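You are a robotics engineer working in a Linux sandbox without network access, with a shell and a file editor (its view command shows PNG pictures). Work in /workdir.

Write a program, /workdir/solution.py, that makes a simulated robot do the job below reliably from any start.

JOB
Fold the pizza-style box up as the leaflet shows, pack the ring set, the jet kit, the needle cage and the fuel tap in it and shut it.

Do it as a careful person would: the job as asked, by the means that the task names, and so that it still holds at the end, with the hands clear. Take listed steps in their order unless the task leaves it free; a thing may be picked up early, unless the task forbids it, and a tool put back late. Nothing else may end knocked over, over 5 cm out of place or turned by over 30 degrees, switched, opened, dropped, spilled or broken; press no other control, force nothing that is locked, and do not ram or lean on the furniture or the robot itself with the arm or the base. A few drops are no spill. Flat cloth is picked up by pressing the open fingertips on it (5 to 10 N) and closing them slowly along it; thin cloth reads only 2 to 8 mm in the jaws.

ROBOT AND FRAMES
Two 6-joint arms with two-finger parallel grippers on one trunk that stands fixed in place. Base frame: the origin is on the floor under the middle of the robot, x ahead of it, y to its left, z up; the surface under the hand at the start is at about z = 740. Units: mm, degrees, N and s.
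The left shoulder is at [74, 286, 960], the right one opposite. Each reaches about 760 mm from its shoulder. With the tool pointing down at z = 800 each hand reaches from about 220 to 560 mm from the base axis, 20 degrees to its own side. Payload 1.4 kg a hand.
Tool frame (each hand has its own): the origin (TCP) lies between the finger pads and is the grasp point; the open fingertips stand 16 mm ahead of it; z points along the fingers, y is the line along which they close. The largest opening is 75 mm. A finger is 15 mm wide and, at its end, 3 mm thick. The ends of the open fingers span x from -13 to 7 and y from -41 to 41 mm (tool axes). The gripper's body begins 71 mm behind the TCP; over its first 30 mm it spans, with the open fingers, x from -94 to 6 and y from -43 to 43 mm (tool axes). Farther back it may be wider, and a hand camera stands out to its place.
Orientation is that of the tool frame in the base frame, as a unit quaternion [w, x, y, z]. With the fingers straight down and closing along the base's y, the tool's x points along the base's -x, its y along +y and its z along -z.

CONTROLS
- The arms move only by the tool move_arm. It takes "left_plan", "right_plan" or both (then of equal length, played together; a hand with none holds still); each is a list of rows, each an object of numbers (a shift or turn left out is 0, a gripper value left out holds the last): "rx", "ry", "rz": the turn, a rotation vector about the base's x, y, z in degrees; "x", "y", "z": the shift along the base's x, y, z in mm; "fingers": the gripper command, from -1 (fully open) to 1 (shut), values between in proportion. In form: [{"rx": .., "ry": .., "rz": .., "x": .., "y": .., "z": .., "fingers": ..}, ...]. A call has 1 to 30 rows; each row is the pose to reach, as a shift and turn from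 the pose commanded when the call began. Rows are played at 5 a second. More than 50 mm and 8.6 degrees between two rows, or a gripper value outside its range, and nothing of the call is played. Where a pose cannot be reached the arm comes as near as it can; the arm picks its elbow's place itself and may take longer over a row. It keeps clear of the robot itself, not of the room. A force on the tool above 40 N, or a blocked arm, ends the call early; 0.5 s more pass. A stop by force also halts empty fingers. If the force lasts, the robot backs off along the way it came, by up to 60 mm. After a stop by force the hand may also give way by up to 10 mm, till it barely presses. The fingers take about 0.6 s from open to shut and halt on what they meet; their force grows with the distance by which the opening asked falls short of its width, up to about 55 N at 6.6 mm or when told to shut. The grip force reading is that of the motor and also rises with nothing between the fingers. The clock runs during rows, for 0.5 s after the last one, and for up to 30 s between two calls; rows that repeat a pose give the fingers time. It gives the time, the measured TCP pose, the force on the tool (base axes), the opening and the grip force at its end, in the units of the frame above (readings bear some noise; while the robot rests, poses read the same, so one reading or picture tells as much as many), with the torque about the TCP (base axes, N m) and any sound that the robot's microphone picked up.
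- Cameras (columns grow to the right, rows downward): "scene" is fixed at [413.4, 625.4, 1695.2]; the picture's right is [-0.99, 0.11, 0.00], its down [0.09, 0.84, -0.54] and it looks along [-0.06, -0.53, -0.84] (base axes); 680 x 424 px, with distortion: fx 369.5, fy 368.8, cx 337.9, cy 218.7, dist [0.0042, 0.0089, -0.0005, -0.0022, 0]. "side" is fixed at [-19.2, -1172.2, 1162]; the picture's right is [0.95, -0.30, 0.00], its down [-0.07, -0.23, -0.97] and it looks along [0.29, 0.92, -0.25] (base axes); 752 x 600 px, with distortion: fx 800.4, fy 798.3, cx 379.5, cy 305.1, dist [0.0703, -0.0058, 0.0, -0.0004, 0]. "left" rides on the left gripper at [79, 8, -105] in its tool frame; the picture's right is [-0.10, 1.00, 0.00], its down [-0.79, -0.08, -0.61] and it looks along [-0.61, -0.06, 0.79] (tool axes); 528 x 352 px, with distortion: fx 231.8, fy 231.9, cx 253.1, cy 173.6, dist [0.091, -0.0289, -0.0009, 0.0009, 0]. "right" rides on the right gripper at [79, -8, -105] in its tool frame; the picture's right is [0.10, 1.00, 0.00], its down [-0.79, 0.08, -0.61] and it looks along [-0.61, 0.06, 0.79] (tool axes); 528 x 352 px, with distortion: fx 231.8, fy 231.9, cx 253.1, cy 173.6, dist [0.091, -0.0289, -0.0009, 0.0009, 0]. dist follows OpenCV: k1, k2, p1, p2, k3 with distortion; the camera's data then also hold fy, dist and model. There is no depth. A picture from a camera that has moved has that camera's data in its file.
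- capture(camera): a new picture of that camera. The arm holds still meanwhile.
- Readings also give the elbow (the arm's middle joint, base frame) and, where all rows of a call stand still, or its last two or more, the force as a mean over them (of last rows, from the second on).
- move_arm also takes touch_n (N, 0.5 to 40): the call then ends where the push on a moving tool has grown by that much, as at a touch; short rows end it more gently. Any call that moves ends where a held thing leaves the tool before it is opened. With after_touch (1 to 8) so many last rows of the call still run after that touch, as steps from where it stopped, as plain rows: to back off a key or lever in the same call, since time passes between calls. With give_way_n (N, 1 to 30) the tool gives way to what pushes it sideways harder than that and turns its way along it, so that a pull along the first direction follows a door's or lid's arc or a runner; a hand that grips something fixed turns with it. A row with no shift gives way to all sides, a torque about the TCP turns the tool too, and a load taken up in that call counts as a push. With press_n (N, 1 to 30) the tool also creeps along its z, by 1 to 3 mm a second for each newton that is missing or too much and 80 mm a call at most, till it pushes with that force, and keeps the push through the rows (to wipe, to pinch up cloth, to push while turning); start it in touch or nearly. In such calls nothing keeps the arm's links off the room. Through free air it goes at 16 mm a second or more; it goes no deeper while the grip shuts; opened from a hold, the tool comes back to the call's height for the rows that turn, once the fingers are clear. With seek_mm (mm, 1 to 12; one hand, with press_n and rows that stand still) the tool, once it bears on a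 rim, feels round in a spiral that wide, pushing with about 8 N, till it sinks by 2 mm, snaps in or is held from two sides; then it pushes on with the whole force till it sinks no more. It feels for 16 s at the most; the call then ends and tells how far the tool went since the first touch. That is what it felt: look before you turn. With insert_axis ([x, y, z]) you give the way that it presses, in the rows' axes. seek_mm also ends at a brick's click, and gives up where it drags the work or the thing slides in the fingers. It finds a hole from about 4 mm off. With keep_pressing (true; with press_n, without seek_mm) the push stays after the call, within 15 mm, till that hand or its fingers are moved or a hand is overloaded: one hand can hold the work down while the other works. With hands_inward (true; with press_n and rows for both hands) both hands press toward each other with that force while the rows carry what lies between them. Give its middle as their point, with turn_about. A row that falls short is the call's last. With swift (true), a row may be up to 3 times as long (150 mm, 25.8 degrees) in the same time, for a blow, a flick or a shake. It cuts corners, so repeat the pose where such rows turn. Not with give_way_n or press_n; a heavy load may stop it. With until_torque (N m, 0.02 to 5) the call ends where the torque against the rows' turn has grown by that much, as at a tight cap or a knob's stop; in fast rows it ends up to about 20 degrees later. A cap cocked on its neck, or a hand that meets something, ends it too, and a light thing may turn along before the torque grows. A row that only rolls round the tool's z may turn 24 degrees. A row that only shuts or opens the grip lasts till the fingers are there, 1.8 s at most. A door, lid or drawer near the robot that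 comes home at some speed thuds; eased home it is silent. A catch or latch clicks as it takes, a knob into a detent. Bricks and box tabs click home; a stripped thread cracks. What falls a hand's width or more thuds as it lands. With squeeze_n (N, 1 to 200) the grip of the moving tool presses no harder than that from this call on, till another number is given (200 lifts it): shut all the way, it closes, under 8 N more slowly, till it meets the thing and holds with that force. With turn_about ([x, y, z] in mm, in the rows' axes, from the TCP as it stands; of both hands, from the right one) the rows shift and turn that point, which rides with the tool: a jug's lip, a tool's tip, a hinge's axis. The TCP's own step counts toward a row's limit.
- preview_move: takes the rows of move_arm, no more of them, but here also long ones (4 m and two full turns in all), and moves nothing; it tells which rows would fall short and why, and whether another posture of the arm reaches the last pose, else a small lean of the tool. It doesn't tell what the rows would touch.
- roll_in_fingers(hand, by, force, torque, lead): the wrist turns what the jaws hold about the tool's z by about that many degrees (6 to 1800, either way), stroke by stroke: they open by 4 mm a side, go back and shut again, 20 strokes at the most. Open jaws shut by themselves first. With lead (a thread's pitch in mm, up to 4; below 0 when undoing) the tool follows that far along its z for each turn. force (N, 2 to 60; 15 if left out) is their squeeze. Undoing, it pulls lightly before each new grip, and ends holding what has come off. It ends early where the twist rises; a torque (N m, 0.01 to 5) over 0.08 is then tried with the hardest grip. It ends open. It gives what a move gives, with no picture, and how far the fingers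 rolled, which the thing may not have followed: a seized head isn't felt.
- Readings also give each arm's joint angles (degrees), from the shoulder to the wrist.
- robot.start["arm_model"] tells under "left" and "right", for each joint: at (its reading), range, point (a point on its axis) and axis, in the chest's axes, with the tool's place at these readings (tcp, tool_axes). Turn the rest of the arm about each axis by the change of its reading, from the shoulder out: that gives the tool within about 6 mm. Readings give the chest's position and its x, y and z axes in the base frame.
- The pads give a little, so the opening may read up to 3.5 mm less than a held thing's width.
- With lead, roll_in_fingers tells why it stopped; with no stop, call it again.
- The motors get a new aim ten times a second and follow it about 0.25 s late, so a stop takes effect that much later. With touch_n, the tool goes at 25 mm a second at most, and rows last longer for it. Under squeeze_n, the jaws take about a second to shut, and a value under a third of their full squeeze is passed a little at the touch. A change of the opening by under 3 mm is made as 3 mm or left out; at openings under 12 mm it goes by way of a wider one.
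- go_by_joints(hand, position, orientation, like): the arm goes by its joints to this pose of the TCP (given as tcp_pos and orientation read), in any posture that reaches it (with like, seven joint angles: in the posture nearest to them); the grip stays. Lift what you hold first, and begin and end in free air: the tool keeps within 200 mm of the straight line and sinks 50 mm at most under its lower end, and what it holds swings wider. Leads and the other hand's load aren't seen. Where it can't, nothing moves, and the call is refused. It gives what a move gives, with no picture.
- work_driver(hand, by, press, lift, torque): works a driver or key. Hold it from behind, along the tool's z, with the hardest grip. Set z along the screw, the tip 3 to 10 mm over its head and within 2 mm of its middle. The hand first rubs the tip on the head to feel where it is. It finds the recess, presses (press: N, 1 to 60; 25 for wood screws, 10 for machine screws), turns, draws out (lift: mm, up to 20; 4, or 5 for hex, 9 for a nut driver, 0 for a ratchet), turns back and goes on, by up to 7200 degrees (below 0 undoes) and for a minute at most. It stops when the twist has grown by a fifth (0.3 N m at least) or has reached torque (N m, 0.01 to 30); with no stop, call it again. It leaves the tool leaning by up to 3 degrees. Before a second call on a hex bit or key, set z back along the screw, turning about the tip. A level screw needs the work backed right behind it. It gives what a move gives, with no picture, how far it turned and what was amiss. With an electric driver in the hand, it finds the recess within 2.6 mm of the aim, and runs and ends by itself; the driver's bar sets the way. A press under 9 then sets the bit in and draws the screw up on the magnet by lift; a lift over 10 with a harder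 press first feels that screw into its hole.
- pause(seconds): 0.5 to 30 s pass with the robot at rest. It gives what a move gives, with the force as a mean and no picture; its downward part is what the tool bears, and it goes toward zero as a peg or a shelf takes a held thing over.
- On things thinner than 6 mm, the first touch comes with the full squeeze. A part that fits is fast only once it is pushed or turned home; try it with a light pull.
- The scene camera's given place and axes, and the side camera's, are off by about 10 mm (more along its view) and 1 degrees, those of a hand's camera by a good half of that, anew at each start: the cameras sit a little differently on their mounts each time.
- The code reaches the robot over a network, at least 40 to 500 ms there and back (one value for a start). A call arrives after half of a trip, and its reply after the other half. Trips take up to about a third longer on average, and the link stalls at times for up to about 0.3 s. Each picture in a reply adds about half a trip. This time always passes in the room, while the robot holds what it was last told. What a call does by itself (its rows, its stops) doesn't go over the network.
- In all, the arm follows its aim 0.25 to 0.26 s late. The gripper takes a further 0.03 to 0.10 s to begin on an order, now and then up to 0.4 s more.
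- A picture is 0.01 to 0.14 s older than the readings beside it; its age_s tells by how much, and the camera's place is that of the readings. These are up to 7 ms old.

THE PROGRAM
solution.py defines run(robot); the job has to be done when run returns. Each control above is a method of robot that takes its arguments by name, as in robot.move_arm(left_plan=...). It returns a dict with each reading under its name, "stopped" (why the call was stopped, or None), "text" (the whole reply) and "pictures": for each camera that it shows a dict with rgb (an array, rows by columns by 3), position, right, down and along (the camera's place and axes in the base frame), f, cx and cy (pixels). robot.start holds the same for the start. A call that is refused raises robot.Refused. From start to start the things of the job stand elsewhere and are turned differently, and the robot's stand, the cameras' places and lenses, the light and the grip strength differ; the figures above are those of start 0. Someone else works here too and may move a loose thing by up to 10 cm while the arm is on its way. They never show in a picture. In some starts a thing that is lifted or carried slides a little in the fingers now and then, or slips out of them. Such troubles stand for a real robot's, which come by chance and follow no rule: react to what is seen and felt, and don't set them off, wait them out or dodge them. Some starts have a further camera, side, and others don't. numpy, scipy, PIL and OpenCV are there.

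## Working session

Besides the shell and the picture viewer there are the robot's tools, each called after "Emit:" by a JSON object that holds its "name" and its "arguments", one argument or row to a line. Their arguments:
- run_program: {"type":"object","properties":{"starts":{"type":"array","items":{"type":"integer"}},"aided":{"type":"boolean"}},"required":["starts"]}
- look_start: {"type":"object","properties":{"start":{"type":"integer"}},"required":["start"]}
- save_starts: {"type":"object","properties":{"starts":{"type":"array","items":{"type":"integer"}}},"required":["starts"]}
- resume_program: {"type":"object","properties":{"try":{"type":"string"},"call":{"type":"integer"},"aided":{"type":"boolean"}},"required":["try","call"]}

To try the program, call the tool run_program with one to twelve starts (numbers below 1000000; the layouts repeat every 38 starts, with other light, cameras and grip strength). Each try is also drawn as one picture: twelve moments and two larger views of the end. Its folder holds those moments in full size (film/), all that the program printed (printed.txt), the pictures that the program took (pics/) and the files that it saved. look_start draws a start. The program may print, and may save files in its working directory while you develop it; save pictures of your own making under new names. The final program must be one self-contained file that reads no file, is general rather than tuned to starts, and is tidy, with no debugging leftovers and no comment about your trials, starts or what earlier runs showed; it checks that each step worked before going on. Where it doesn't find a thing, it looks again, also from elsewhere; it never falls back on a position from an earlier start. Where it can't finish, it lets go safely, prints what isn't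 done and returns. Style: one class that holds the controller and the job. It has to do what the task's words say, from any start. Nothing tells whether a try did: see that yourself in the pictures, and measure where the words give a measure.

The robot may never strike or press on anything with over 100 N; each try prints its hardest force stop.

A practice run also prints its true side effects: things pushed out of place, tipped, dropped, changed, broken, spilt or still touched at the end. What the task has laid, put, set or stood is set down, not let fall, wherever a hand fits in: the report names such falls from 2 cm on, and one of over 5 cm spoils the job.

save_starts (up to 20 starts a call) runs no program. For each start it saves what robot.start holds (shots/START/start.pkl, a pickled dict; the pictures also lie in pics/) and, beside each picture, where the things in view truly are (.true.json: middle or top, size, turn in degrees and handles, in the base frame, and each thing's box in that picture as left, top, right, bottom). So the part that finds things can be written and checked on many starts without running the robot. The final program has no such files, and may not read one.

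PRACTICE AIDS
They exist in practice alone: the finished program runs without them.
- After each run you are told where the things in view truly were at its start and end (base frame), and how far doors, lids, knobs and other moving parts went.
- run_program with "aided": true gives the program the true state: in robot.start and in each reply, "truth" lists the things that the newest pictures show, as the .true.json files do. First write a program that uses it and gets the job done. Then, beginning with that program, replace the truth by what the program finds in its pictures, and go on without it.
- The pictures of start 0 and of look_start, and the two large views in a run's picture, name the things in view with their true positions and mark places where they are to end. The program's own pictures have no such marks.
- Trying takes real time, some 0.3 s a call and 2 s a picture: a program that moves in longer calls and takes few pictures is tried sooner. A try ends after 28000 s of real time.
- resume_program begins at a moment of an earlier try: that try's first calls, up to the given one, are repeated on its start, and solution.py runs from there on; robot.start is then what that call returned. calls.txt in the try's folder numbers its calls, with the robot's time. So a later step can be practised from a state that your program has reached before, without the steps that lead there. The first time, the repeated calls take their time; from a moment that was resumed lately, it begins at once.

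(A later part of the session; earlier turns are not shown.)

```bash
cd /workdir && cat src/a_model.py src/f_consts.py src/b_vision.py
```

```text
"""Folds a pizza-style box from its flat blank, packs four small parts in it and shuts it.

Lengths are in mm, angles in degrees, forces in N. The box frame has its origin on the table under
the middle of the box's floor, X to the box's right, Y toward its lid and Z up.
"""
from itertools import product

import cv2
import numpy as np
from scipy.spatial.distance import cdist
from scipy.spatial.transform import Rotation


def vec(*values):
    return np.array(values, float)


def unit(v):
    return v / np.linalg.norm(v, axis=-1, keepdims=True)


def sin(a):
    return np.sin(np.radians(a))


def cos(a):
    return np.cos(np.radians(a))


def atan(y, x):
    return np.degrees(np.arctan2(y, x))


def rx(a):
    return np.array([[1, 0, 0], [0, cos(a), -sin(a)], [0, sin(a), cos(a)]])


def ry(a):
    return np.array([[cos(a), 0, sin(a)], [0, 1, 0], [-sin(a), 0, cos(a)]])


def rz(a):
    return np.array([[cos(a), -sin(a), 0], [sin(a), cos(a), 0], [0, 0, 1]])


def turn(v):
    """The matrix of a rotation vector."""
    return Rotation.from_rotvec(v, degrees=True).as_matrix()


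def turn_of(R):
    return Rotation.from_matrix(R).as_rotvec(degrees=True)


# ---------------------------------------------------------------- the robot

TABLE = 740.0
UP = vec(0, 0, 1)
DOWN = np.diag([-1.0, 1.0, -1.0])
HANDS = ("left", "right")
SIDE = {"left": 1, "right": -1}
OTHER = {"left": "right", "right": "left"}
UPPER_ARM, FOREARM, FOREARM_BEND, WRIST, TOOL = 264.0, 252.3, 13.77, 73.7, vec(44.4, 0, 166.6)
LIMITS = np.array([[-148, 173], [-88, 118], [2, 175], [-88, 88], [2, 178], [-118, 118]], float)
FRICTION = vec(0.38, 0.45, 0.85, 0.9, 0.77, 0.76)   # how far each joint trails its command, unloaded
SAG = vec(0, -0.12, -0.18, -0.12, 0, 0)
SLACK = vec(0.165, 0.08, 0, 0, 0, 0)                # how far each link trails its joint's reading
STIFFNESS = vec(62, 62, 62, 10, 10, 6)              # N m / rad
CROSSBAR = vec(-75, -420, 770), vec(170, 420, 835)
OPEN, TIP = 75.0, 16.3

# A finger in slices: tool z, least tool x, thickness. Its face at tool x = 6 is flat.
FINGER = np.array([(16.3, -4.6, 3), (10, -11, 4), (-4, -22, 6), (-20, -34, 11.5), (-40, -58, 20), (-62, -94, 24)])
HOUSING = np.array([[(-94, -45, -101), (6, 45, -71)], [(62, -30, -135), (102, 30, -95)], [(-76, -32, -175), (-12, 32, -101)],
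                    [(6, -15, -135), (62, 15, -105)]], float)
BALLS = np.array([(0, 0, 0, 12), (-15, 30, -45, 30), (-15, -30, -45, 30), (-62, 0, -80, 48), (-20, 0, -85, 45),
                  (85, 0, -112, 30), (35, 0, -125, 20), (-44, 0, -130, 38), (-44, 0, -167, 42)], float)


def forward(hand, q):
    """The tool's place and axes, and each joint's place and axis."""
    s = SIDE[hand]
    foot, R = vec(60, 300 * s, 960), rz(-s * q[0])
    shoulder, level = foot + 20 * R[:, 0], R[:, 1]
    elbow = shoulder + UPPER_ARM * (R @ ry(q[1]))[:, 2]
    wrist = elbow + FOREARM * (R @ ry(q[1] + q[2] - FOREARM_BEND))[:, 2]
    R = R @ ry(q[1] + q[2] + q[3])
    knuckle, across = wrist + WRIST * R[:, 2], -s * R[:, 0]
    R = R @ rx(s * (90 - q[4])) @ rz(-s * q[5])
    return (knuckle + R @ TOOL, R, np.array([foot, shoulder, elbow, wrist, knuckle, knuckle]),
            np.array([-s * UP, level, level, level, across, -s * R[:, 2]]))


def inverse(hand, p, R):
    """The joint angles for a tool pose, and the room that they leave to the joints' ends."""
    s = SIDE[hand]
    d = p - R @ TOOL - vec(60, 300 * s, 960)
    yaw = atan(d[1], d[0])
    M = rz(-yaw) @ R
    swing, pitch = -atan(M[1, 2], np.hypot(M[0, 2], M[2, 2])), atan(M[0, 2], M[2, 2]) % 360
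    M = (ry(pitch) @ rx(swing)).T @ M
    a, b = np.hypot(d[0], d[1]) - 20 - WRIST * sin(pitch), d[2] - WRIST * cos(pitch)
    bend = np.degrees(np.arccos(np.clip((a * a + b * b - UPPER_ARM ** 2 - FOREARM ** 2) / (2 * UPPER_ARM * FOREARM), -1, 1)))
    q2, q3 = atan(a, b) - atan(FOREARM * sin(bend), UPPER_ARM + FOREARM * cos(bend)), bend + FOREARM_BEND
    q = vec(-s * yaw, q2, q3, pitch - q2 - q3, 90 - s * swing, -s * atan(M[1, 0], M[0, 0]))
    stretch = (bend - 20) / 2 - max(0, np.hypot(a, b) - UPPER_ARM - FOREARM)
    return q, min((q - LIMITS[:, 0]).min(), (LIMITS[:, 1] - q).min(), stretch)


def hand_points(width):
    """Points on the hand's surface in the tool frame; the first eight are the fingertips' corners."""
    pts = [(x, s * (width / 2 + t), z) for z, least, thick in FINGER for s in (-1, 1)
           for x, t in ((6, 0), (6, thick), (least, 0), (least, min(thick, 8)))]
    return np.array(pts + [corner for block in HOUSING for corner in product(*block.T)])


def fingertip(R, way, width=0.0, finger=0, deep=False):
    """The corner of the fingertips (of finger -1 or 1; if deep, of their last 20 mm) that lies farthest along a way."""
    corners = hand_points(width)[{-1: slice(0, 4), 0: slice(0, 24 if deep else 8), 1: slice(4, 8)}[finger]]
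    reach = corners @ R.T @ way
    weight = np.exp(2 * (reach - reach.max()))
    return weight @ corners / weight.sum()


def balls(hand, q):
    """Centres and radii of balls that cover the hand and the forearm."""
    p, R, joints, _ = forward(hand, q)
    return np.vstack([BALLS[:, :3] @ R.T + p, np.linspace(joints[3], joints[2], 6)]), np.r_[BALLS[:, 3], [40] * 6]


def gap_between(a, b):
    return (np.linalg.norm(a[0][:, None] - b[0], axis=2) - a[1][:, None] - b[1]).min()


def box_distance(points, low, high):
    """Signed distance of points from an upright block."""
    d = np.maximum(low - points, points - high)
    return np.linalg.norm(np.maximum(d, 0), axis=-1) + np.minimum(d.max(-1), 0)


def hand_distance(points, width):
    """About how far points in the tool frame lie from the hand's surface."""
    x, y, z = points[:, 0], abs(points[:, 1]) - width / 2, points[:, 2]
    least, thick = (np.interp(-z, -FINGER[:, 0], FINGER[:, i]) for i in (1, 2))
    thick = thick - np.maximum(thick - 8, 0) * np.clip((6 - x) / (6 - least), 0, 1)
    fingers = np.max([x - 6, (least - x) * 0.7, -y, y - thick, z - TIP, -71 - z], 0)
    return np.minimum(fingers, box_distance(points[:, None], HOUSING[:, 0], HOUSING[:, 1]).min(1))


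# ---------------------------------------------------------------- the blank

def mirrored(outline):
    return [(-x, y) for x, y in outline[::-1]]


def symmetric(half):
    return half + mirrored(half)


CARD = 3.0
WALL = [(86.5, -88.3), (136, -88.3), (136, 88.3), (86.5, 88.3)]
FRONT_EAR = [(89.3, -88.3), (89.3, -146.7), (123, -146.7), (133.5, -128), (133.5, -88.3)]
BACK_EAR = [(89.3, 88.3), (133.5, 88.3), (133.5, 124), (123, 143), (89.3, 143)]
WING = [(82, 144), (91, 146.7), (100, 153), (110, 166), (122.5, 188), (122.5, 288.5), (82, 305)]
SLOT = [(29, -86.8), (66, -86.8), (66, -82.6), (29, -82.6)]
SLOTS = SLOT, mirrored(SLOT)
# name: the panel that it hangs on, the middle and the axis of its crease, its outline when flat
PANELS = {
    "floor": (None, (0, 0), (1, 0), symmetric([(86.5, -91.6), (86.5, 91.6)])),
    "left side": ("floor", (-86.5, 0), (0, 1), mirrored(WALL)),
    "right side": ("floor", (86.5, 0), (0, -1), WALL),
    "left front ear": ("left side", (-111.4, -88.3), (-1, 0), mirrored(FRONT_EAR)),
    "right front ear": ("right side", (111.4, -88.3), (-1, 0), FRONT_EAR),
    "left back ear": ("left side", (-111.4, 88.3), (1, 0), mirrored(BACK_EAR)),
    "right back ear": ("right side", (111.4, 88.3), (1, 0), BACK_EAR),
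    "front wall": ("floor", (0, -91.6), (-1, 0), symmetric([(88, -140.6), (88, -91.6)])),
    "wall top": ("front wall", (0, -140.6), (-1, 0), symmetric([(84, -147.4), (84, -140.6)])),
    "inner wall": ("wall top", (0, -147.4), (-1, 0),
                   symmetric([(30.5, -193), (32, -195.8), (63, -195.8), (64.5, -193), (81, -193), (84, -147.4)])),
    "back wall": ("floor", (0, 91.6), (1, 0), symmetric([(88, 91.6), (88, 140.5)])),
    "lid": ("back wall", (0, 140.5), (1, 0), symmetric([(82, 140.5), (82, 313)])),
    "left lid wing": ("lid", (-82, 238), (0, 1), mirrored(WING)),
    "right lid wing": ("lid", (82, 238), (0, -1), WING),
    "lid flap": ("lid", (0, 313), (1, 0), symmetric([(78, 313), (66, 352.5)])),
}
NAMES = list(PANELS)
CREASES = NAMES[1:]
OUTLINES = [np.array(panel[3], float) for panel in PANELS.values()]
LOW = np.array([(*outline.min(0), 0) for outline in OUTLINES])
HIGH = np.array([(*outline.max(0), CARD) for outline in OUTLINES])


def frames(angles):
    """Each panel's axes and shift in the box frame, for these angles of the creases."""
    axes, shifts = [np.eye(3)], [np.zeros(3)]
    for name, R in zip(CREASES, turn([vec(*PANELS[name][2], 0) * angles.get(name, 0) for name in CREASES])):
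        c, i = vec(*PANELS[name][1], CARD / 2), NAMES.index(PANELS[name][0])
        axes.append(axes[i] @ R)
        shifts.append(shifts[i] + axes[i] @ (c - R @ c))
    return np.array(axes), np.array(shifts)


def crease(name, angles):
    """A crease's middle, its axis, the way that its panel lies when flat and the way that it rises."""
    parent, middle, axis, _ = PANELS[name]
    R, shift = (part[NAMES.index(parent)] for part in frames(angles))
    along, up = R @ vec(*axis, 0), R[:, 2]
    return R @ vec(*middle, CARD / 2) + shift, along, np.cross(up, along), up


def lineage(name):
    return [name] + lineage(PANELS[name][0]) if name in CREASES else []


CARRIED_BY = np.array([[c in lineage(name) for c in CREASES] for name in NAMES])


HOLD, PRESS = 13.0, 21.0
# Per panel: the width of a strip before it and how far that leads, its length, and the places along the crease where it may be taken.
STRADDLE = {**dict.fromkeys(("left side", "right side"), (0, 0, 49.5, (-60, -30, 0, 30, 60))), "wall top": (6.8, 0, 45.6, (-20, 0, 20)),
            "front wall": (8, 40, 49, (-20, -10, 0, 10, 20)), "lid flap": (0, 0, 39.5, (-35, 0, 35)),
            **dict.fromkeys(("left lid wing", "right lid wing"), (0, 0, 40.5, (-30, 0, 30)))}
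HEEL, HEEL_LEAN = vec(-94, 0, -62), 24     # the edge of the gripper's body that presses on the front wall, and the lean that takes

# ---------------------------------------------------------------- pictures

CAMERA_AXES = {h: turn(turn_of(np.array([[-0.098 * s, 0.995, 0], [-0.786, -0.077 * s, -0.613], [-0.61, -0.06 * s, 0.79]]).T))
               for h, s in SIDE.items()}
FINGER_OUTLINE = np.array([(6, 23, -48.5), (6, 20, -40), (6, 15.8, -30.4), (6, 10.7, -18.3), (6, 7.8, -11), (6, 6.1, -3.2),
                           (6, 3, 15.5), (6, 0, 16.3), (-4.6, 0, 16.3), (-11, 0, 10.2), (-22, 0, -3.8), (-33, 0, -22)])


def project(pic, points, R, c):
    """Pixels of points for a camera with the axes R at c."""
    local = (points - c) @ R
    x, y = (local[..., i] / np.maximum(local[..., 2], 1e-3) for i in (0, 1))
    k1, k2, p1, p2, _ = pic["dist"]
    r2 = np.minimum(x * x + y * y, 2.6)
    g = 1 + k1 * r2 + k2 * r2 * r2
    return np.stack([(x * g + 2 * p1 * x * y + p2 * (r2 + 2 * x * x)) * pic["f"] + pic["cx"],
                     (y * g + p1 * (r2 + 2 * y * y) + 2 * p2 * x * y) * pic["fy"] + pic["cy"]], -1)


def sample(image, pixels):
    flat = pixels.reshape(len(pixels), -1, 2).astype(np.float32)
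    values = cv2.remap(image, flat[..., 0], flat[..., 1], cv2.INTER_LINEAR, borderMode=cv2.BORDER_REPLICATE)
    return values.reshape(*pixels.shape[:-1], *image.shape[2:])


def peaks(values, at, span):
    """Place and height of each row's best peak, with a liking for the middle."""
    rows, best = np.arange(len(values)), np.argmax(values * np.exp(-0.5 * (at / span) ** 2), 1)
    j = np.clip(best, 1, len(at) - 2)
    a, b, c = values[rows, j - 1], values[rows, j], values[rows, j + 1]
    shift = np.clip(0.5 * (a - c) / np.minimum(a - 2 * b + c, -1e-6), -1, 1)
    return at[j] + (at[1] - at[0]) * shift, np.where((j == best) & (b >= a) & (b >= c), b, 0)


def inside(outline, points):
    a, b = np.asarray(outline, float), np.roll(outline, -1, 0)
    x, y = points[:, :1], points[:, 1:2]
    with np.errstate(all="ignore"):
        crossed = x < a[:, 0] + (y - a[:, 1]) * (b[:, 0] - a[:, 0]) / (b[:, 1] - a[:, 1])
    return (((a[:, 1] > y) != (b[:, 1] > y)) & crossed).sum(1) % 2 == 1


def cast(axes, shifts, c, points):
    """The first panel (or -1) on each ray from c, and its distance as a share of the point's."""
    share, hit = np.full(len(points), np.inf), np.full(len(points), -1)
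    for i, (R, shift) in enumerate(zip(axes, shifts)):
        eye, ray = (c - shift) @ R, (points - c) @ R
        with np.errstate(all="ignore"):
            s = (CARD * (eye[2] > CARD / 2) - eye[2]) / ray[:, 2]
            at = eye[:2] + ray[:, :2] * s[:, None]
            near = np.flatnonzero((s > 0) & (s < share) & (at > LOW[i, :2]).all(1) & (at < HIGH[i, :2]).all(1))
        near = near[inside(OUTLINES[i], at[near])]
        for slot in SLOTS if i == 0 else ():
            near = near[~inside(slot, at[near])]
        share[near], hit[near] = s[near], i
    return hit, share


def edge_samples():
    """Points along the blank's cut edges and creases: panel, place, direction, whether on a crease."""
    rows = []
    for i, outline in [*enumerate(OUTLINES), *((0, np.array(slot[::-1], float)) for slot in SLOTS)]:
        for a, b in zip(outline, np.roll(outline, -1, 0)):
            length = np.linalg.norm(b - a)
            n = int((length - 2) / 5)
            rows += [(i, *(a + unit(b - a) * (1.5 + (k + 0.5) / n * (length - 3))), *unit(b - a), 0) for k in range(n)]
    for name in CREASES:
        _, middle, axis, outline = PANELS[name]
        ends = [(vec(*p) - middle) @ axis for p in outline if abs((vec(*p) - middle) @ (-axis[1], axis[0])) < 0.1]
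        if name not in ("wall top", "inner wall"):
            rows += [(NAMES.index(name), *(middle + vec(*axis) * s), *axis, 1) for s in np.arange(min(ends) + 7, max(ends) - 6, 9)]
    rows = np.array(rows)
    return rows[:, 0].astype(int), rows[:, 1:3], rows[:, 3:5], rows[:, 5] > 0


EDGE_PANEL, EDGE_AT, EDGE_WAY, EDGE_IS_CREASE = edge_samples()


def camera_mount(pic, hand, width):
    """A hand camera's axes and place in the tool frame, from the fingers' outline, and the share that fits."""
    light = cv2.GaussianBlur(np.log(pic["rgb"].astype(np.float32).max(2) + 20), (0, 0), 0.7)
    rows = []
    for s in (-1, 1):
        outline = FINGER_OUTLINE[2:-1] * (1, s, 1) + (0, s * width / 2, 0)
        for a, b in zip(outline, outline[1:]):
            n = max(3, int(np.linalg.norm(b - a) / 2))
            rows += [(*(a + (b - a) * (k + 0.5) / n), *unit(b - a), s) for k in range(n)]
    points, ways, signs = np.split(np.array(rows), [3, 6], 1)

    def pose(x):
        return turn(x[3:]) @ CAMERA_AXES[hand], vec(79, 8 * SIDE[hand], -105) + x[:3]

    def seen(x):
        u = project(pic, points, *pose(x))
        return u, unit(project(pic, points + ways, *pose(x)) - u)[:, ::-1] * (-1, 1) * signs

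    grid = [np.r_[CAMERA_AXES[hand] @ d, 0, 0, 0] for d in product(*[np.arange(-12, 13, step) for step in (1.5, 1.5, 4)])]
    u, normal = np.array([project(pic, points, *pose(x)) for x in grid]), seen(np.zeros(6))[1]
    x = grid[np.argmax(np.minimum(sample(light, u + 2 * normal) - sample(light, u - 2 * normal), 0.4).sum(1))]
    prior = np.diag(vec(6, 6, 6, 0.3, 0.3, 0.3) ** -2)
    for span in (4, 3, 2):
        (u, normal), at = seen(x), np.arange(-span - 1, span + 1.1, 0.5)
        profile = np.exp(sample(light, u[:, None] + normal[:, None] * at[:, None]))
        offset, height = peaks(profile[:, 4:] - profile[:, :-4], at[2:-2], span)
        found = u + normal * offset[:, None]
        for _ in range(3):
            miss, *nudged = (((project(pic, points, *pose(x + e)) - found) * normal).sum(1)[height > 6]
                             for e in np.vstack([np.zeros(6), np.eye(6) * 0.05]))
            J, weight = (np.array(nudged) - miss).T / 0.05, 2 / (1 + (miss / 0.7) ** 2)
            x = x - np.linalg.solve(J.T @ (J * weight[:, None]) + prior, J.T @ (weight * miss) + prior @ x)
    return pose(x), (abs(miss) < 0.8).sum() / len(points)


def own_hand_mask(pic, mount, width):
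    """Where a hand camera sees its own fingers and gripper."""
    mask = np.zeros(pic["rgb"].shape[:2], np.uint8)
    shapes = [np.vstack([(6, 24, -70), FINGER_OUTLINE, (-58, 0, -40), (6, 0, -70)]) * (1, s, 1) + (0, s * width / 2, 0) for s in (-1, 1)]
    shapes.append(np.array([(6, s * y, z) for s in (-1, 1) for y, z in ((66, -66), (66, -85), (60, -100))[::s]]))
    for shape in shapes:
        cv2.fillPoly(mask, [project(pic, shape, *mount).astype(np.int32)], 1)
    mask[315:, 60:470] = 1
    return cv2.dilate(mask, np.ones((7, 7), np.uint8))
```

```bash
cd /workdir && cat src/c_control.py src/d_look.py
```

```text
# ---------------------------------------------------------------- the controller and the job

# What is estimated: the box's pose, each arm's joint and place errors, the fixed cameras' errors, the creases' angles.
BOX, PLACE = np.arange(6), np.array([0, 1, 5])
ERRORS = {"left": np.arange(6, 15), "right": np.arange(15, 24), "scene": np.arange(24, 30), "side": np.arange(30, 36)}
ANGLE = {name: 36 + i for i, name in enumerate(CREASES)}
DOUBT = np.r_[30, 30, 0.3, 0.05, 0.05, 8, np.tile([1.2, 1.5, 1.5, 2.5, 2.5, 2.5, 2, 2, 2], 2),
              np.tile([10, 10, 10, 1, 1, 1], 2), np.full(len(CREASES), 0.2)]


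class Unfinished(Exception):
    """A step of the job could not be done."""


class BoxPacker:
    def __init__(self, robot):
        self.robot, self.reply = robot, robot.start
        self.state, self.cov = np.zeros(len(DOUBT)), np.diag(DOUBT ** 2)
        self.state[2] = TABLE
        self.mount = {h: (CAMERA_AXES[h], vec(79, 8 * SIDE[h], -105)) for h in HANDS}
        self.sent = {h: self.reading(h) for h in HANDS}     # the pose last commanded
        self.aim = {h: self.joints(h) for h in HANDS}       # the joint readings last aimed at
        self.way = {h: np.zeros(6) for h in HANDS}          # the way each joint last went
        self.load = {h: np.zeros(6) for h in HANDS}         # the push last asked for, and its place in the tool frame
        self.adrift = dict.fromkeys(HANDS, 0.0)             # the variance that a stop has left in the commanded joints
        self.holder = None
        self.leaflet = None
        self.parts = []

    # ------------------------------------------------------------ where things are

    def reading(self, hand):
        w, x, y, z = self.reply[hand + "_orientation"]
        return vec(*self.reply[hand + "_tcp_pos"]), Rotation.from_quat([x, y, z, w]).as_matrix()

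    def joints(self, hand):
        return inverse(hand, *self.reading(hand))[0]

    def width(self, hand):
        return self.reply[hand + "_width"]

    def box(self):
        return self.state[:3].copy(), rz(self.state[5]) @ ry(self.state[4]) @ rx(self.state[3])

    def angles(self):
        return {name: self.state[i] for name, i in ANGLE.items()}

    def arm(self, hand, q=None):
        """Like forward, but where the arm truly is when its joints read q."""
        error = self.state[ERRORS[hand]]
        p, R, places, axes = forward(hand, (self.joints(hand) - SLACK * self.way[hand] if q is None else q) + error[:6])
        return p + error[6:], R, places + error[6:], axes

    def pose(self, hand, q=None):
        """The tool's true pose in the box frame."""
        (origin, axes), (p, R) = self.box(), self.arm(hand, q)[:2]
        return (p - origin) @ axes, axes.T @ R

    def solve(self, hand, p, R):
        """The joint readings for a true pose in the box frame, and their room."""
        (origin, axes), error = self.box(), self.state[ERRORS[hand]]
        q = inverse(hand, origin + axes @ p - error[6:], axes @ R)
        return q[0] - error[:6], q[1]

    def doubt(self, indices, spread):
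        self.cov[indices, indices] += np.square(spread)

    def expect(self, name, angle, spread):
        """Forgets what was known about a crease's angle."""
        i = ANGLE[name]
        self.state[i], self.cov[i], self.cov[:, i] = angle, 0, 0
        self.cov[i, i] = spread ** 2

    # ------------------------------------------------------------ moving

    def give(self, hand, q, load):
        """How far the joints yield to a push (box frame) at a place on the tool."""
        p, R, places, axes = forward(hand, q)
        return np.degrees(np.cross(axes, p + R @ load[3:] - places) @ (self.box()[1] @ load[:3]) / 1000 / STIFFNESS)

    def commands(self, hand, path, loads, rows):
        """The poses to command so that the soft joints, with their friction and the load, follow a path."""
        poses, last, way = [], self.joints(hand) - SLACK * self.way[hand], np.zeros(6)
        for i in range(rows):
            q, load = path[min(i, len(path) - 1)], loads[min(i, len(loads) - 1)]
            moves = abs(q - last) > 0.05
            way, last = np.where(moves, np.sign(q - last), way), np.where(moves, q, last)
            places, give = forward(hand, q)[2], self.give(hand, q, load)
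            burden = 0.022 * np.linalg.norm((places[3] + places[4] - 2 * places[1])[:2]) / 2 - give[1]
            command = q + SAG + (FRICTION + SLACK + vec(0, 0.1, 0, 0, 0, 0) * abs(burden)) * way + give
            poses.append(forward(hand, np.clip(command, LIMITS[:, 0] + 0.5, LIMITS[:, 1] - 0.5))[:2])
        self.aim[hand], self.load[hand], self.way[hand] = q, load, np.where(way != 0, way, self.way[hand])
        return poses

    def play(self, paths, widths={}, loads={}, rest=1, free=False, **options):
        """Plays paths of joint readings with their openings and loads; False if the robot cut them short."""
        rows, start = max(map(len, paths.values())) + rest, {h: self.joints(h) for h in paths}
        poses = {h: [self.sent[h]] + self.commands(h, path, np.atleast_2d(loads.get(h, self.load[h])), rows)
                 for h, path in paths.items()}
        steps = []
        for i in range(rows):
            moves = {h: (*P[i], P[i + 1][0] - P[i][0], turn_of(P[i + 1][1] @ P[i][1].T)) for h, P in poses.items()}
            n = 1 + int(max(max(np.linalg.norm(shift) / 49, np.linalg.norm(rot) / 8.5) for _, _, shift, rot in moves.values()))
            steps += [(i, {h: (p + shift * k / n, turn(rot * k / n) @ R) for h, (p, R, shift, rot) in moves.items()})
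                      for k in range(1, n + 1)]
        whole = True
        while steps and whole:
            part, steps, plans = steps[:30], steps[30:], {}
            for h in paths:
                (p0, R0), plans[h + "_plan"] = self.sent[h], []
                for i, step in part:
                    row = dict(zip(("x", "y", "z", "rx", "ry", "rz"), np.r_[step[h][0] - p0, turn_of(step[h][1] @ R0.T)].tolist()))
                    if widths.get(h) is not None:
                        row["fingers"] = float(np.clip(1 - 2 * np.take(widths[h], i, mode="clip") / OPEN, -1, 1))
                    plans[h + "_plan"].append(row)
                self.sent[h] = part[-1][1][h]
            self.reply = self.robot.move_arm(**plans, **options)
            for h in HANDS:
                if self.reply["stopped"] or any(key.startswith(h + " hand out of reach") for key in self.reply):
                    self.resume(h)
                    whole = False
        for h in paths:
            moved = np.minimum(abs(self.joints(h) - start[h]), 30)
            self.doubt(ERRORS[h][:6], np.sqrt(0.003 * moved + 0.0001 * moved ** 2) + np.minimum(moved, 0.3) * vec(2, 2, 2, 4, 4, 4) / 10)
            if free and whole and rest and self.adrift[h] > 0.01:
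                gain = self.adrift[h] / (self.adrift[h] + 0.05 + 0.1 * (moved.max() > 12))
                short = (self.aim[h] + SLACK * self.way[h] - self.joints(h)) * (moved > 0.1)
                self.sent[h] = forward(h, inverse(h, *self.sent[h])[0] - gain * short)[:2]
                self.adrift[h] *= 1 - gain
        return whole

    def follow(self, hand, poses, width=None, load=None, **options):
        """Moves one hand through poses in the box frame."""
        return self.play({hand: [self.nearest(hand, *pose) for pose in poses]}, {hand: width},
                         {} if load is None else {hand: load}, **options)

    def grip(self, hand, width, squeeze=200):
        """Moves the fingers alone and returns their opening."""
        self.reply = self.robot.move_arm(**{hand + "_plan": [{"fingers": 1 - 2 * width / OPEN}]}, squeeze_n=squeeze)
        if self.reply["stopped"]:
            self.resume(*HANDS)
        return self.width(hand)

    def resume(self, *hands):
        """Takes up the measured poses as the commanded ones, as the robot does after a stop."""
        for h in hands:
            self.sent[h], self.aim[h], self.adrift[h], self.load[h] = self.reading(h), self.joints(h), 4.0, np.zeros(6)

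    def steer(self, hand, poses, widths, loads, ends):
        """Like follow, but in parts that end at these rows; each part makes up for the lag that the last one left."""
        offset = np.zeros(3)
        for a, b in zip((0, *ends), (*ends, len(poses))):
            self.follow(hand, [(p + offset, R) for p, R in poses[a:b]], widths[a:b], loads[a:b])
            offset = np.clip(offset + 0.7 * (poses[b - 1][0] - self.pose(hand)[0]), -10, 10)

    def line(self, start, end, step=30):
        (p0, R0), (p, R) = start, end
        rot = turn_of(R @ R0.T)
        n = 1 + int(max(np.linalg.norm(p - p0), 5 * np.linalg.norm(rot)) / step)
        return [(p0 + (p - p0) * k / n, turn(rot * k / n) @ R0) for k in range(1, n + 1)]

    def go(self, hand, p, R, width=None, load=None, step=30, **options):
        return self.follow(hand, self.line(self.pose(hand, self.aim[hand]), (p, R), step), width, load, **options)

    def nearest(self, hand, p, R):
        """Joint readings that put the tool at p, leaning it outward from R as far as that needs."""
        q, room = self.solve(hand, p, R)
        if room > 0:
            return q
        level = self.box()[1].T @ forward(hand, q)[3][1]
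        tries = [self.solve(hand, p, turn(-level * lean) @ R) for lean in range(0, 61, 4)]
        return next((q for q, room in tries if room > 2), max(tries, key=lambda t: t[1])[0])

    # ------------------------------------------------------------ keeping clear

    def obstacles(self, angles={}, touched=()):
        """The raised panels, with these angles changed: axes, shifts, bounds, rim points, and which may be touched."""
        axes, shifts = frames({**self.angles(), **angles})
        rims = np.einsum("nij,nj->ni", axes[EDGE_PANEL], np.c_[EDGE_AT, np.full(len(EDGE_AT), CARD / 2)]) + shifts[EDGE_PANEL]
        raised, touched = np.isin(range(len(NAMES)), EDGE_PANEL[rims[:, 2] > 6]), np.isin(NAMES, touched)
        return (axes[raised], shifts[raised], LOW[raised], HIGH[raised], touched[raised],
                rims[raised[EDGE_PANEL]], touched[EDGE_PANEL][raised[EDGE_PANEL]])

    def clearance(self, hand, q, width, obstacles):
        """The room round a hand to the table, the box and what stands near; the fingers' ends need less."""
        (origin, box), (p, R) = self.box(), self.pose(hand, q)
        axes, shifts, low, high, touched, rims, rim_touched = obstacles
        own = hand_points(width)
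        points, rims = own @ R.T + p, (rims - p) @ R
        room = (points[8:, 2] + np.interp(own[8:, 2], (-20, 10), (0, 12))).min()
        if len(rims):
            gaps = box_distance(np.einsum("pni,pij->pnj", points - shifts[:, None], axes), low[:, None], high[:, None])
            for gap, z, touch in ((gaps, own[:, 2], touched[:, None]), (hand_distance(rims, width) - CARD / 2, rims[:, 2], rim_touched)):
                room = min(room, (gap + np.where(touch, np.interp(z, (-45, -15), (3, 25)), np.interp(z, (-30, 10), (-4, 0)))).min())
        centres, radii = balls(hand, q)
        room = min(room, (box_distance(centres, *CROSSBAR) - radii).min() - 12)
        if self.leaflet is not None:
            foot, leaning, size = self.leaflet
            room = min(room, (box_distance((centres - foot) @ leaning, *size) - radii).min() - 5)
        return room

    def rate(self, hand, poses, widths, obstacles):
        """How well a hand can take these poses: the least of its margins, counted up to what is ample, and its joints."""
        path, worst = [], 12
        for pose in poses:
            q, room = self.solve(hand, *pose)
            path.append(q)
            worst = min(worst, room * 1.5 - 3)
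            if worst <= 0:
                return worst, path
        for i, q in enumerate(path):
            worst = worst > 0 and min(worst, self.clearance(hand, q, np.take(widths, i, mode="clip"), obstacles[min(i, len(obstacles) - 1)]))
        return worst, path

    def route(self, hand, goal, height):
        """Joint path up to a height, across and down to the goal."""
        ends = []
        for q in (self.aim[hand], goal):
            p, R = self.pose(hand, q)
            n = int(np.ceil(max(0, height - p[2]) / 35))
            ends.append([q] + [self.nearest(hand, p + UP * (height - p[2]) * k / n, R) for k in range(1, n + 1)])
        a, b = ends[0][-1], ends[1][-1]
        (p0, R0), (p1, R1) = forward(hand, a)[:2], forward(hand, b)[:2]
        n = 1 + int(max(np.linalg.norm(p1 - p0) / 42, np.linalg.norm(turn_of(R1 @ R0.T)) / 7.5, abs(b - a).max() / 8))
        across = list(np.linspace(a, b, n + 1)[1:])
        return ends[0][1:] + across + ends[1][-2::-1], across[:-1]

    def park(self, hand):
        origin, axes = self.box()
        place = vec(300, 400 * SIDE[hand], TABLE + 190)
        self.travel(hand, self.nearest(hand, (place - origin) @ axes, axes.T @ ry(-15) @ DOWN), rest=0, alone=True)

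    def make_room(self, hand, path):
        """Parks the other hand if it is near this hand's path."""
        other = OTHER[hand]
        if min(gap_between(balls(hand, q), balls(other, self.aim[other])) for q in path) < 45:
            self.let_go()
            self.park(other)

    def travel(self, hand, goal, width=None, rest=2, alone=False, later=()):
        """Brings a hand to these joint readings over everything in the way, first parking the other hand if it is near."""
        if self.holder == hand:
            self.holder = None
        opening = self.width(hand) if width is None else width
        near = np.linalg.norm(self.pose(hand, goal)[0] - self.pose(hand)[0]) < 80 and abs(goal - self.aim[hand]).max() < 30
        best, obstacles = None, self.obstacles()
        for height in (0,) * bool(near) + (85, 120, 170, 230, 290):
            path, across = self.route(hand, goal, height)
            room = min([25] + [self.clearance(hand, q, max(opening, self.width(hand)), obstacles) for q in across])
            if best is None or room > best[0]:
                best = room, path
            if room > 10:
                break
        path = best[1]
        if not alone and self.holder is None:
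            self.make_room(hand, [*path, *later])
        widths = None if width is None else [self.width(hand)] * min(2, len(path) - 1) + [width]
        return self.play({hand: path}, {hand: widths}, {hand: np.zeros(6)}, rest=rest, free=True)

    # ------------------------------------------------------------ looking

    def capture(self, camera):
        return self.robot.capture(camera=camera)["pictures"][camera]

    def camera(self, name, pic):
        """A camera's true axes and place, and the axis and the pivot (none for a shift) of each of its errors."""
        if name in HANDS:
            p, R, places, axes = self.arm(name)
            return R @ self.mount[name][0], p + R @ self.mount[name][1], [*zip(axes, places), *((a, None) for a in np.eye(3))]
        error = self.state[ERRORS[name]]
        c, R = pic["position"] + error[:3], turn(turn_of(np.array([pic["right"], pic["down"], pic["along"]]).T))
        return turn(error[3:]) @ R, c, [(a, pivot) for pivot in (None, c) for a in np.eye(3)]

    def panels(self):
        """The panels' axes and shifts in the base frame."""
        (origin, axes), (Rs, shifts) = self.box(), frames(self.angles())
        return axes @ Rs, origin + shifts @ axes.T

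    def hidden(self, name, pic):
        """Where the hands and the arms stand in a picture."""
        R, c, _ = self.camera(name, pic)
        mask = own_hand_mask(pic, self.mount[name], self.width(name)) if name in HANDS else np.zeros(pic["rgb"].shape[:2], np.uint8)
        for hand in (h for h in HANDS if h != name):
            p, tool, places, _ = self.arm(hand)
            points = hand_points(self.width(hand)) @ tool.T + p
            cube = np.array(list(product((-45, 45), repeat=3)))
            for lump in (points[:48], points[48:], *(np.vstack([a + cube, b + cube]) for a, b in zip(places[1:4], places[2:5]))):
                lump = lump[((lump - c) @ R)[:, 2] > 15]
                if len(lump) > 2:
                    cv2.fillConvexPoly(mask, cv2.convexHull(project(pic, lump, R, c).clip(-3000, 3000).astype(np.int32)), 1)
        return cv2.dilate(mask, np.ones((3, 3), np.uint8)).astype(np.float32)

    def match_edges(self, name, pic, layers, span):
        """Seeks each edge that should show within span pixels of its place."""
        (R, c, _), (axes, shifts), (warmth, light, mask) = self.camera(name, pic), self.panels(), layers
        Rs, ts, on_crease = axes[EDGE_PANEL], shifts[EDGE_PANEL], EDGE_IS_CREASE
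        from_above = ((c - ts) * Rs[:, :, 2]).sum(1) > CARD / 2
        way = np.einsum("nij,nj->ni", Rs[:, :, :2], EDGE_WAY)
        outward = np.cross(way, Rs[:, :, 2])
        local = np.c_[EDGE_AT, CARD * from_above]
        points = np.einsum("nij,nj->ni", Rs, local) + ts
        u, depth = project(pic, points, R, c), (points - c) @ R
        along = unit(project(pic, points + way, R, c) - u + 1e-9)
        normal = along[:, ::-1] * (-1, 1)
        scale = ((project(pic, points + outward, R, c) - u) * normal).sum(1)
        normal, scale = normal * np.sign(scale)[:, None], abs(scale)
        due = (depth[:, 2] > 20) & (np.hypot(depth[:, 0], depth[:, 1]) < 1.5 * depth[:, 2]) & (scale > 0.12)
        due &= (u > 3).all(1) & (u < vec(*mask.shape[::-1]) - 4).all(1) & (sample(mask, u[:, None])[:, 0] < 0.5)
        due &= cast(axes, shifts, c, points - outward * 0.5)[1] > 0.985
        behind = cast(axes, shifts, c, points + outward * np.maximum(2.5, 2 / np.maximum(scale, 0.1))[:, None])[0]
        flat = np.r_[True, abs(self.state[36:]) < 12][EDGE_PANEL]
        due &= np.where(on_crease, flat & from_above & (span <= 8), behind < 0)
        at = np.arange(-span - 1, span + 1.1, 0.5)
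        pixels = u[:, None] + normal[:, None] * at[:, None]
        profile, covered = sample(warmth, pixels), sample(mask, pixels) > 0.5
        offset, height = peaks((profile[:, :-4] - profile[:, 4:]) * ~covered[:, 2:-2], at[2:-2], span)
        found = height > 12
        aside, groove = (normal * 3 * scale[:, None])[on_crease, None], 0
        for s in np.linspace(-4, 4, 5):
            line = pixels[on_crease, 2:-2] + (along * s * pic["f"] / depth[:, 2:])[on_crease, None]
            middle = (2 * sample(light, line) + sample(light, line + aside / 3) + sample(light, line - aside / 3)) / 4
            groove = groove + ((sample(light, line + aside) + sample(light, line - aside)) / 2 / (middle + 1) - 1) / 5
        offset[on_crease], height = peaks(groove, at[2:-2], span)
        found[on_crease] = (height > 0.02) & (height < 0.25) & ~covered[on_crease].any(1)
        keep = due & found
        return (EDGE_PANEL[keep], local[keep], (u + normal * offset[:, None])[keep], normal[keep],
                np.where(on_crease, 0.3, 1)[keep], np.bincount(EDGE_PANEL[due], minlength=len(NAMES)))

    def look(self, name, pic=None, spans=(20, 12, 7, 4, 3)):
        """Fits the box's model to a picture, which corrects the box's pose, its angles and the camera's errors."""
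        pic = pic or self.capture(name)
        rgb = cv2.GaussianBlur(pic["rgb"].astype(np.float32), (0, 0), 0.7)
        layers = 1.3 * rgb[..., 0] - rgb[..., 2], rgb[..., 0] + rgb[..., 1], self.hidden(name, pic)
        before, prior = self.state.copy(), np.linalg.inv(self.cov)
        for span in spans:
            panel, local, found, normal, trust, due = self.match_edges(name, pic, layers, span)
            for _ in range(3):
                (R, c, errors), (axes, shifts), (origin, box) = self.camera(name, pic), self.panels(), self.box()
                points = np.einsum("nij,nj->ni", axes[panel], local) + shifts[panel]
                u = project(pic, points, R, c)
                miss = ((u - found) * normal).sum(1)
                slope = np.stack([((project(pic, points + e / 10, R, c) - u) * normal).sum(1) * 10 for e in np.eye(3)], 1)

                def effect(axis, pivot):
                    return slope @ axis if pivot is None else np.radians((np.cross(axis, points - pivot) * slope).sum(1))

                J = np.zeros((len(miss), len(before)))
                J[:, ERRORS[name]] = -np.array([effect(*error) for error in errors]).T
                J[:, BOX] = np.c_[slope, np.array([effect(axis, origin) for axis in (box[:, 0], box[:, 1], UP)]).T]
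                for i, (_, middle, axis, _) in enumerate(list(PANELS.values())[1:]):
                    J[:, 36 + i] = CARRIED_BY[panel, i] * effect(axes[i + 1] @ (*axis, 0), axes[i + 1] @ (*middle, CARD / 2) + shifts[i + 1])
                weight = trust / (1 + (miss * 5 / span) ** 2) / max(1.2, span / 3) ** 2
                information = J.T @ (J * weight[:, None]) + prior
                self.state = self.state - np.linalg.solve(information, J.T @ (weight * miss) + prior @ (self.state - before))
        self.cov = np.linalg.inv((information + information.T) / 2)
        return np.bincount(panel[abs(miss) < 1.2], minlength=len(NAMES)), due

    def calibrate(self, hand):
        pic = self.capture(hand)
        mount, share = camera_mount(pic, hand, self.width(hand))
        if share > 0.6:
            self.mount[hand] = mount
        self.look(hand, pic)
        return share > 0.6
```

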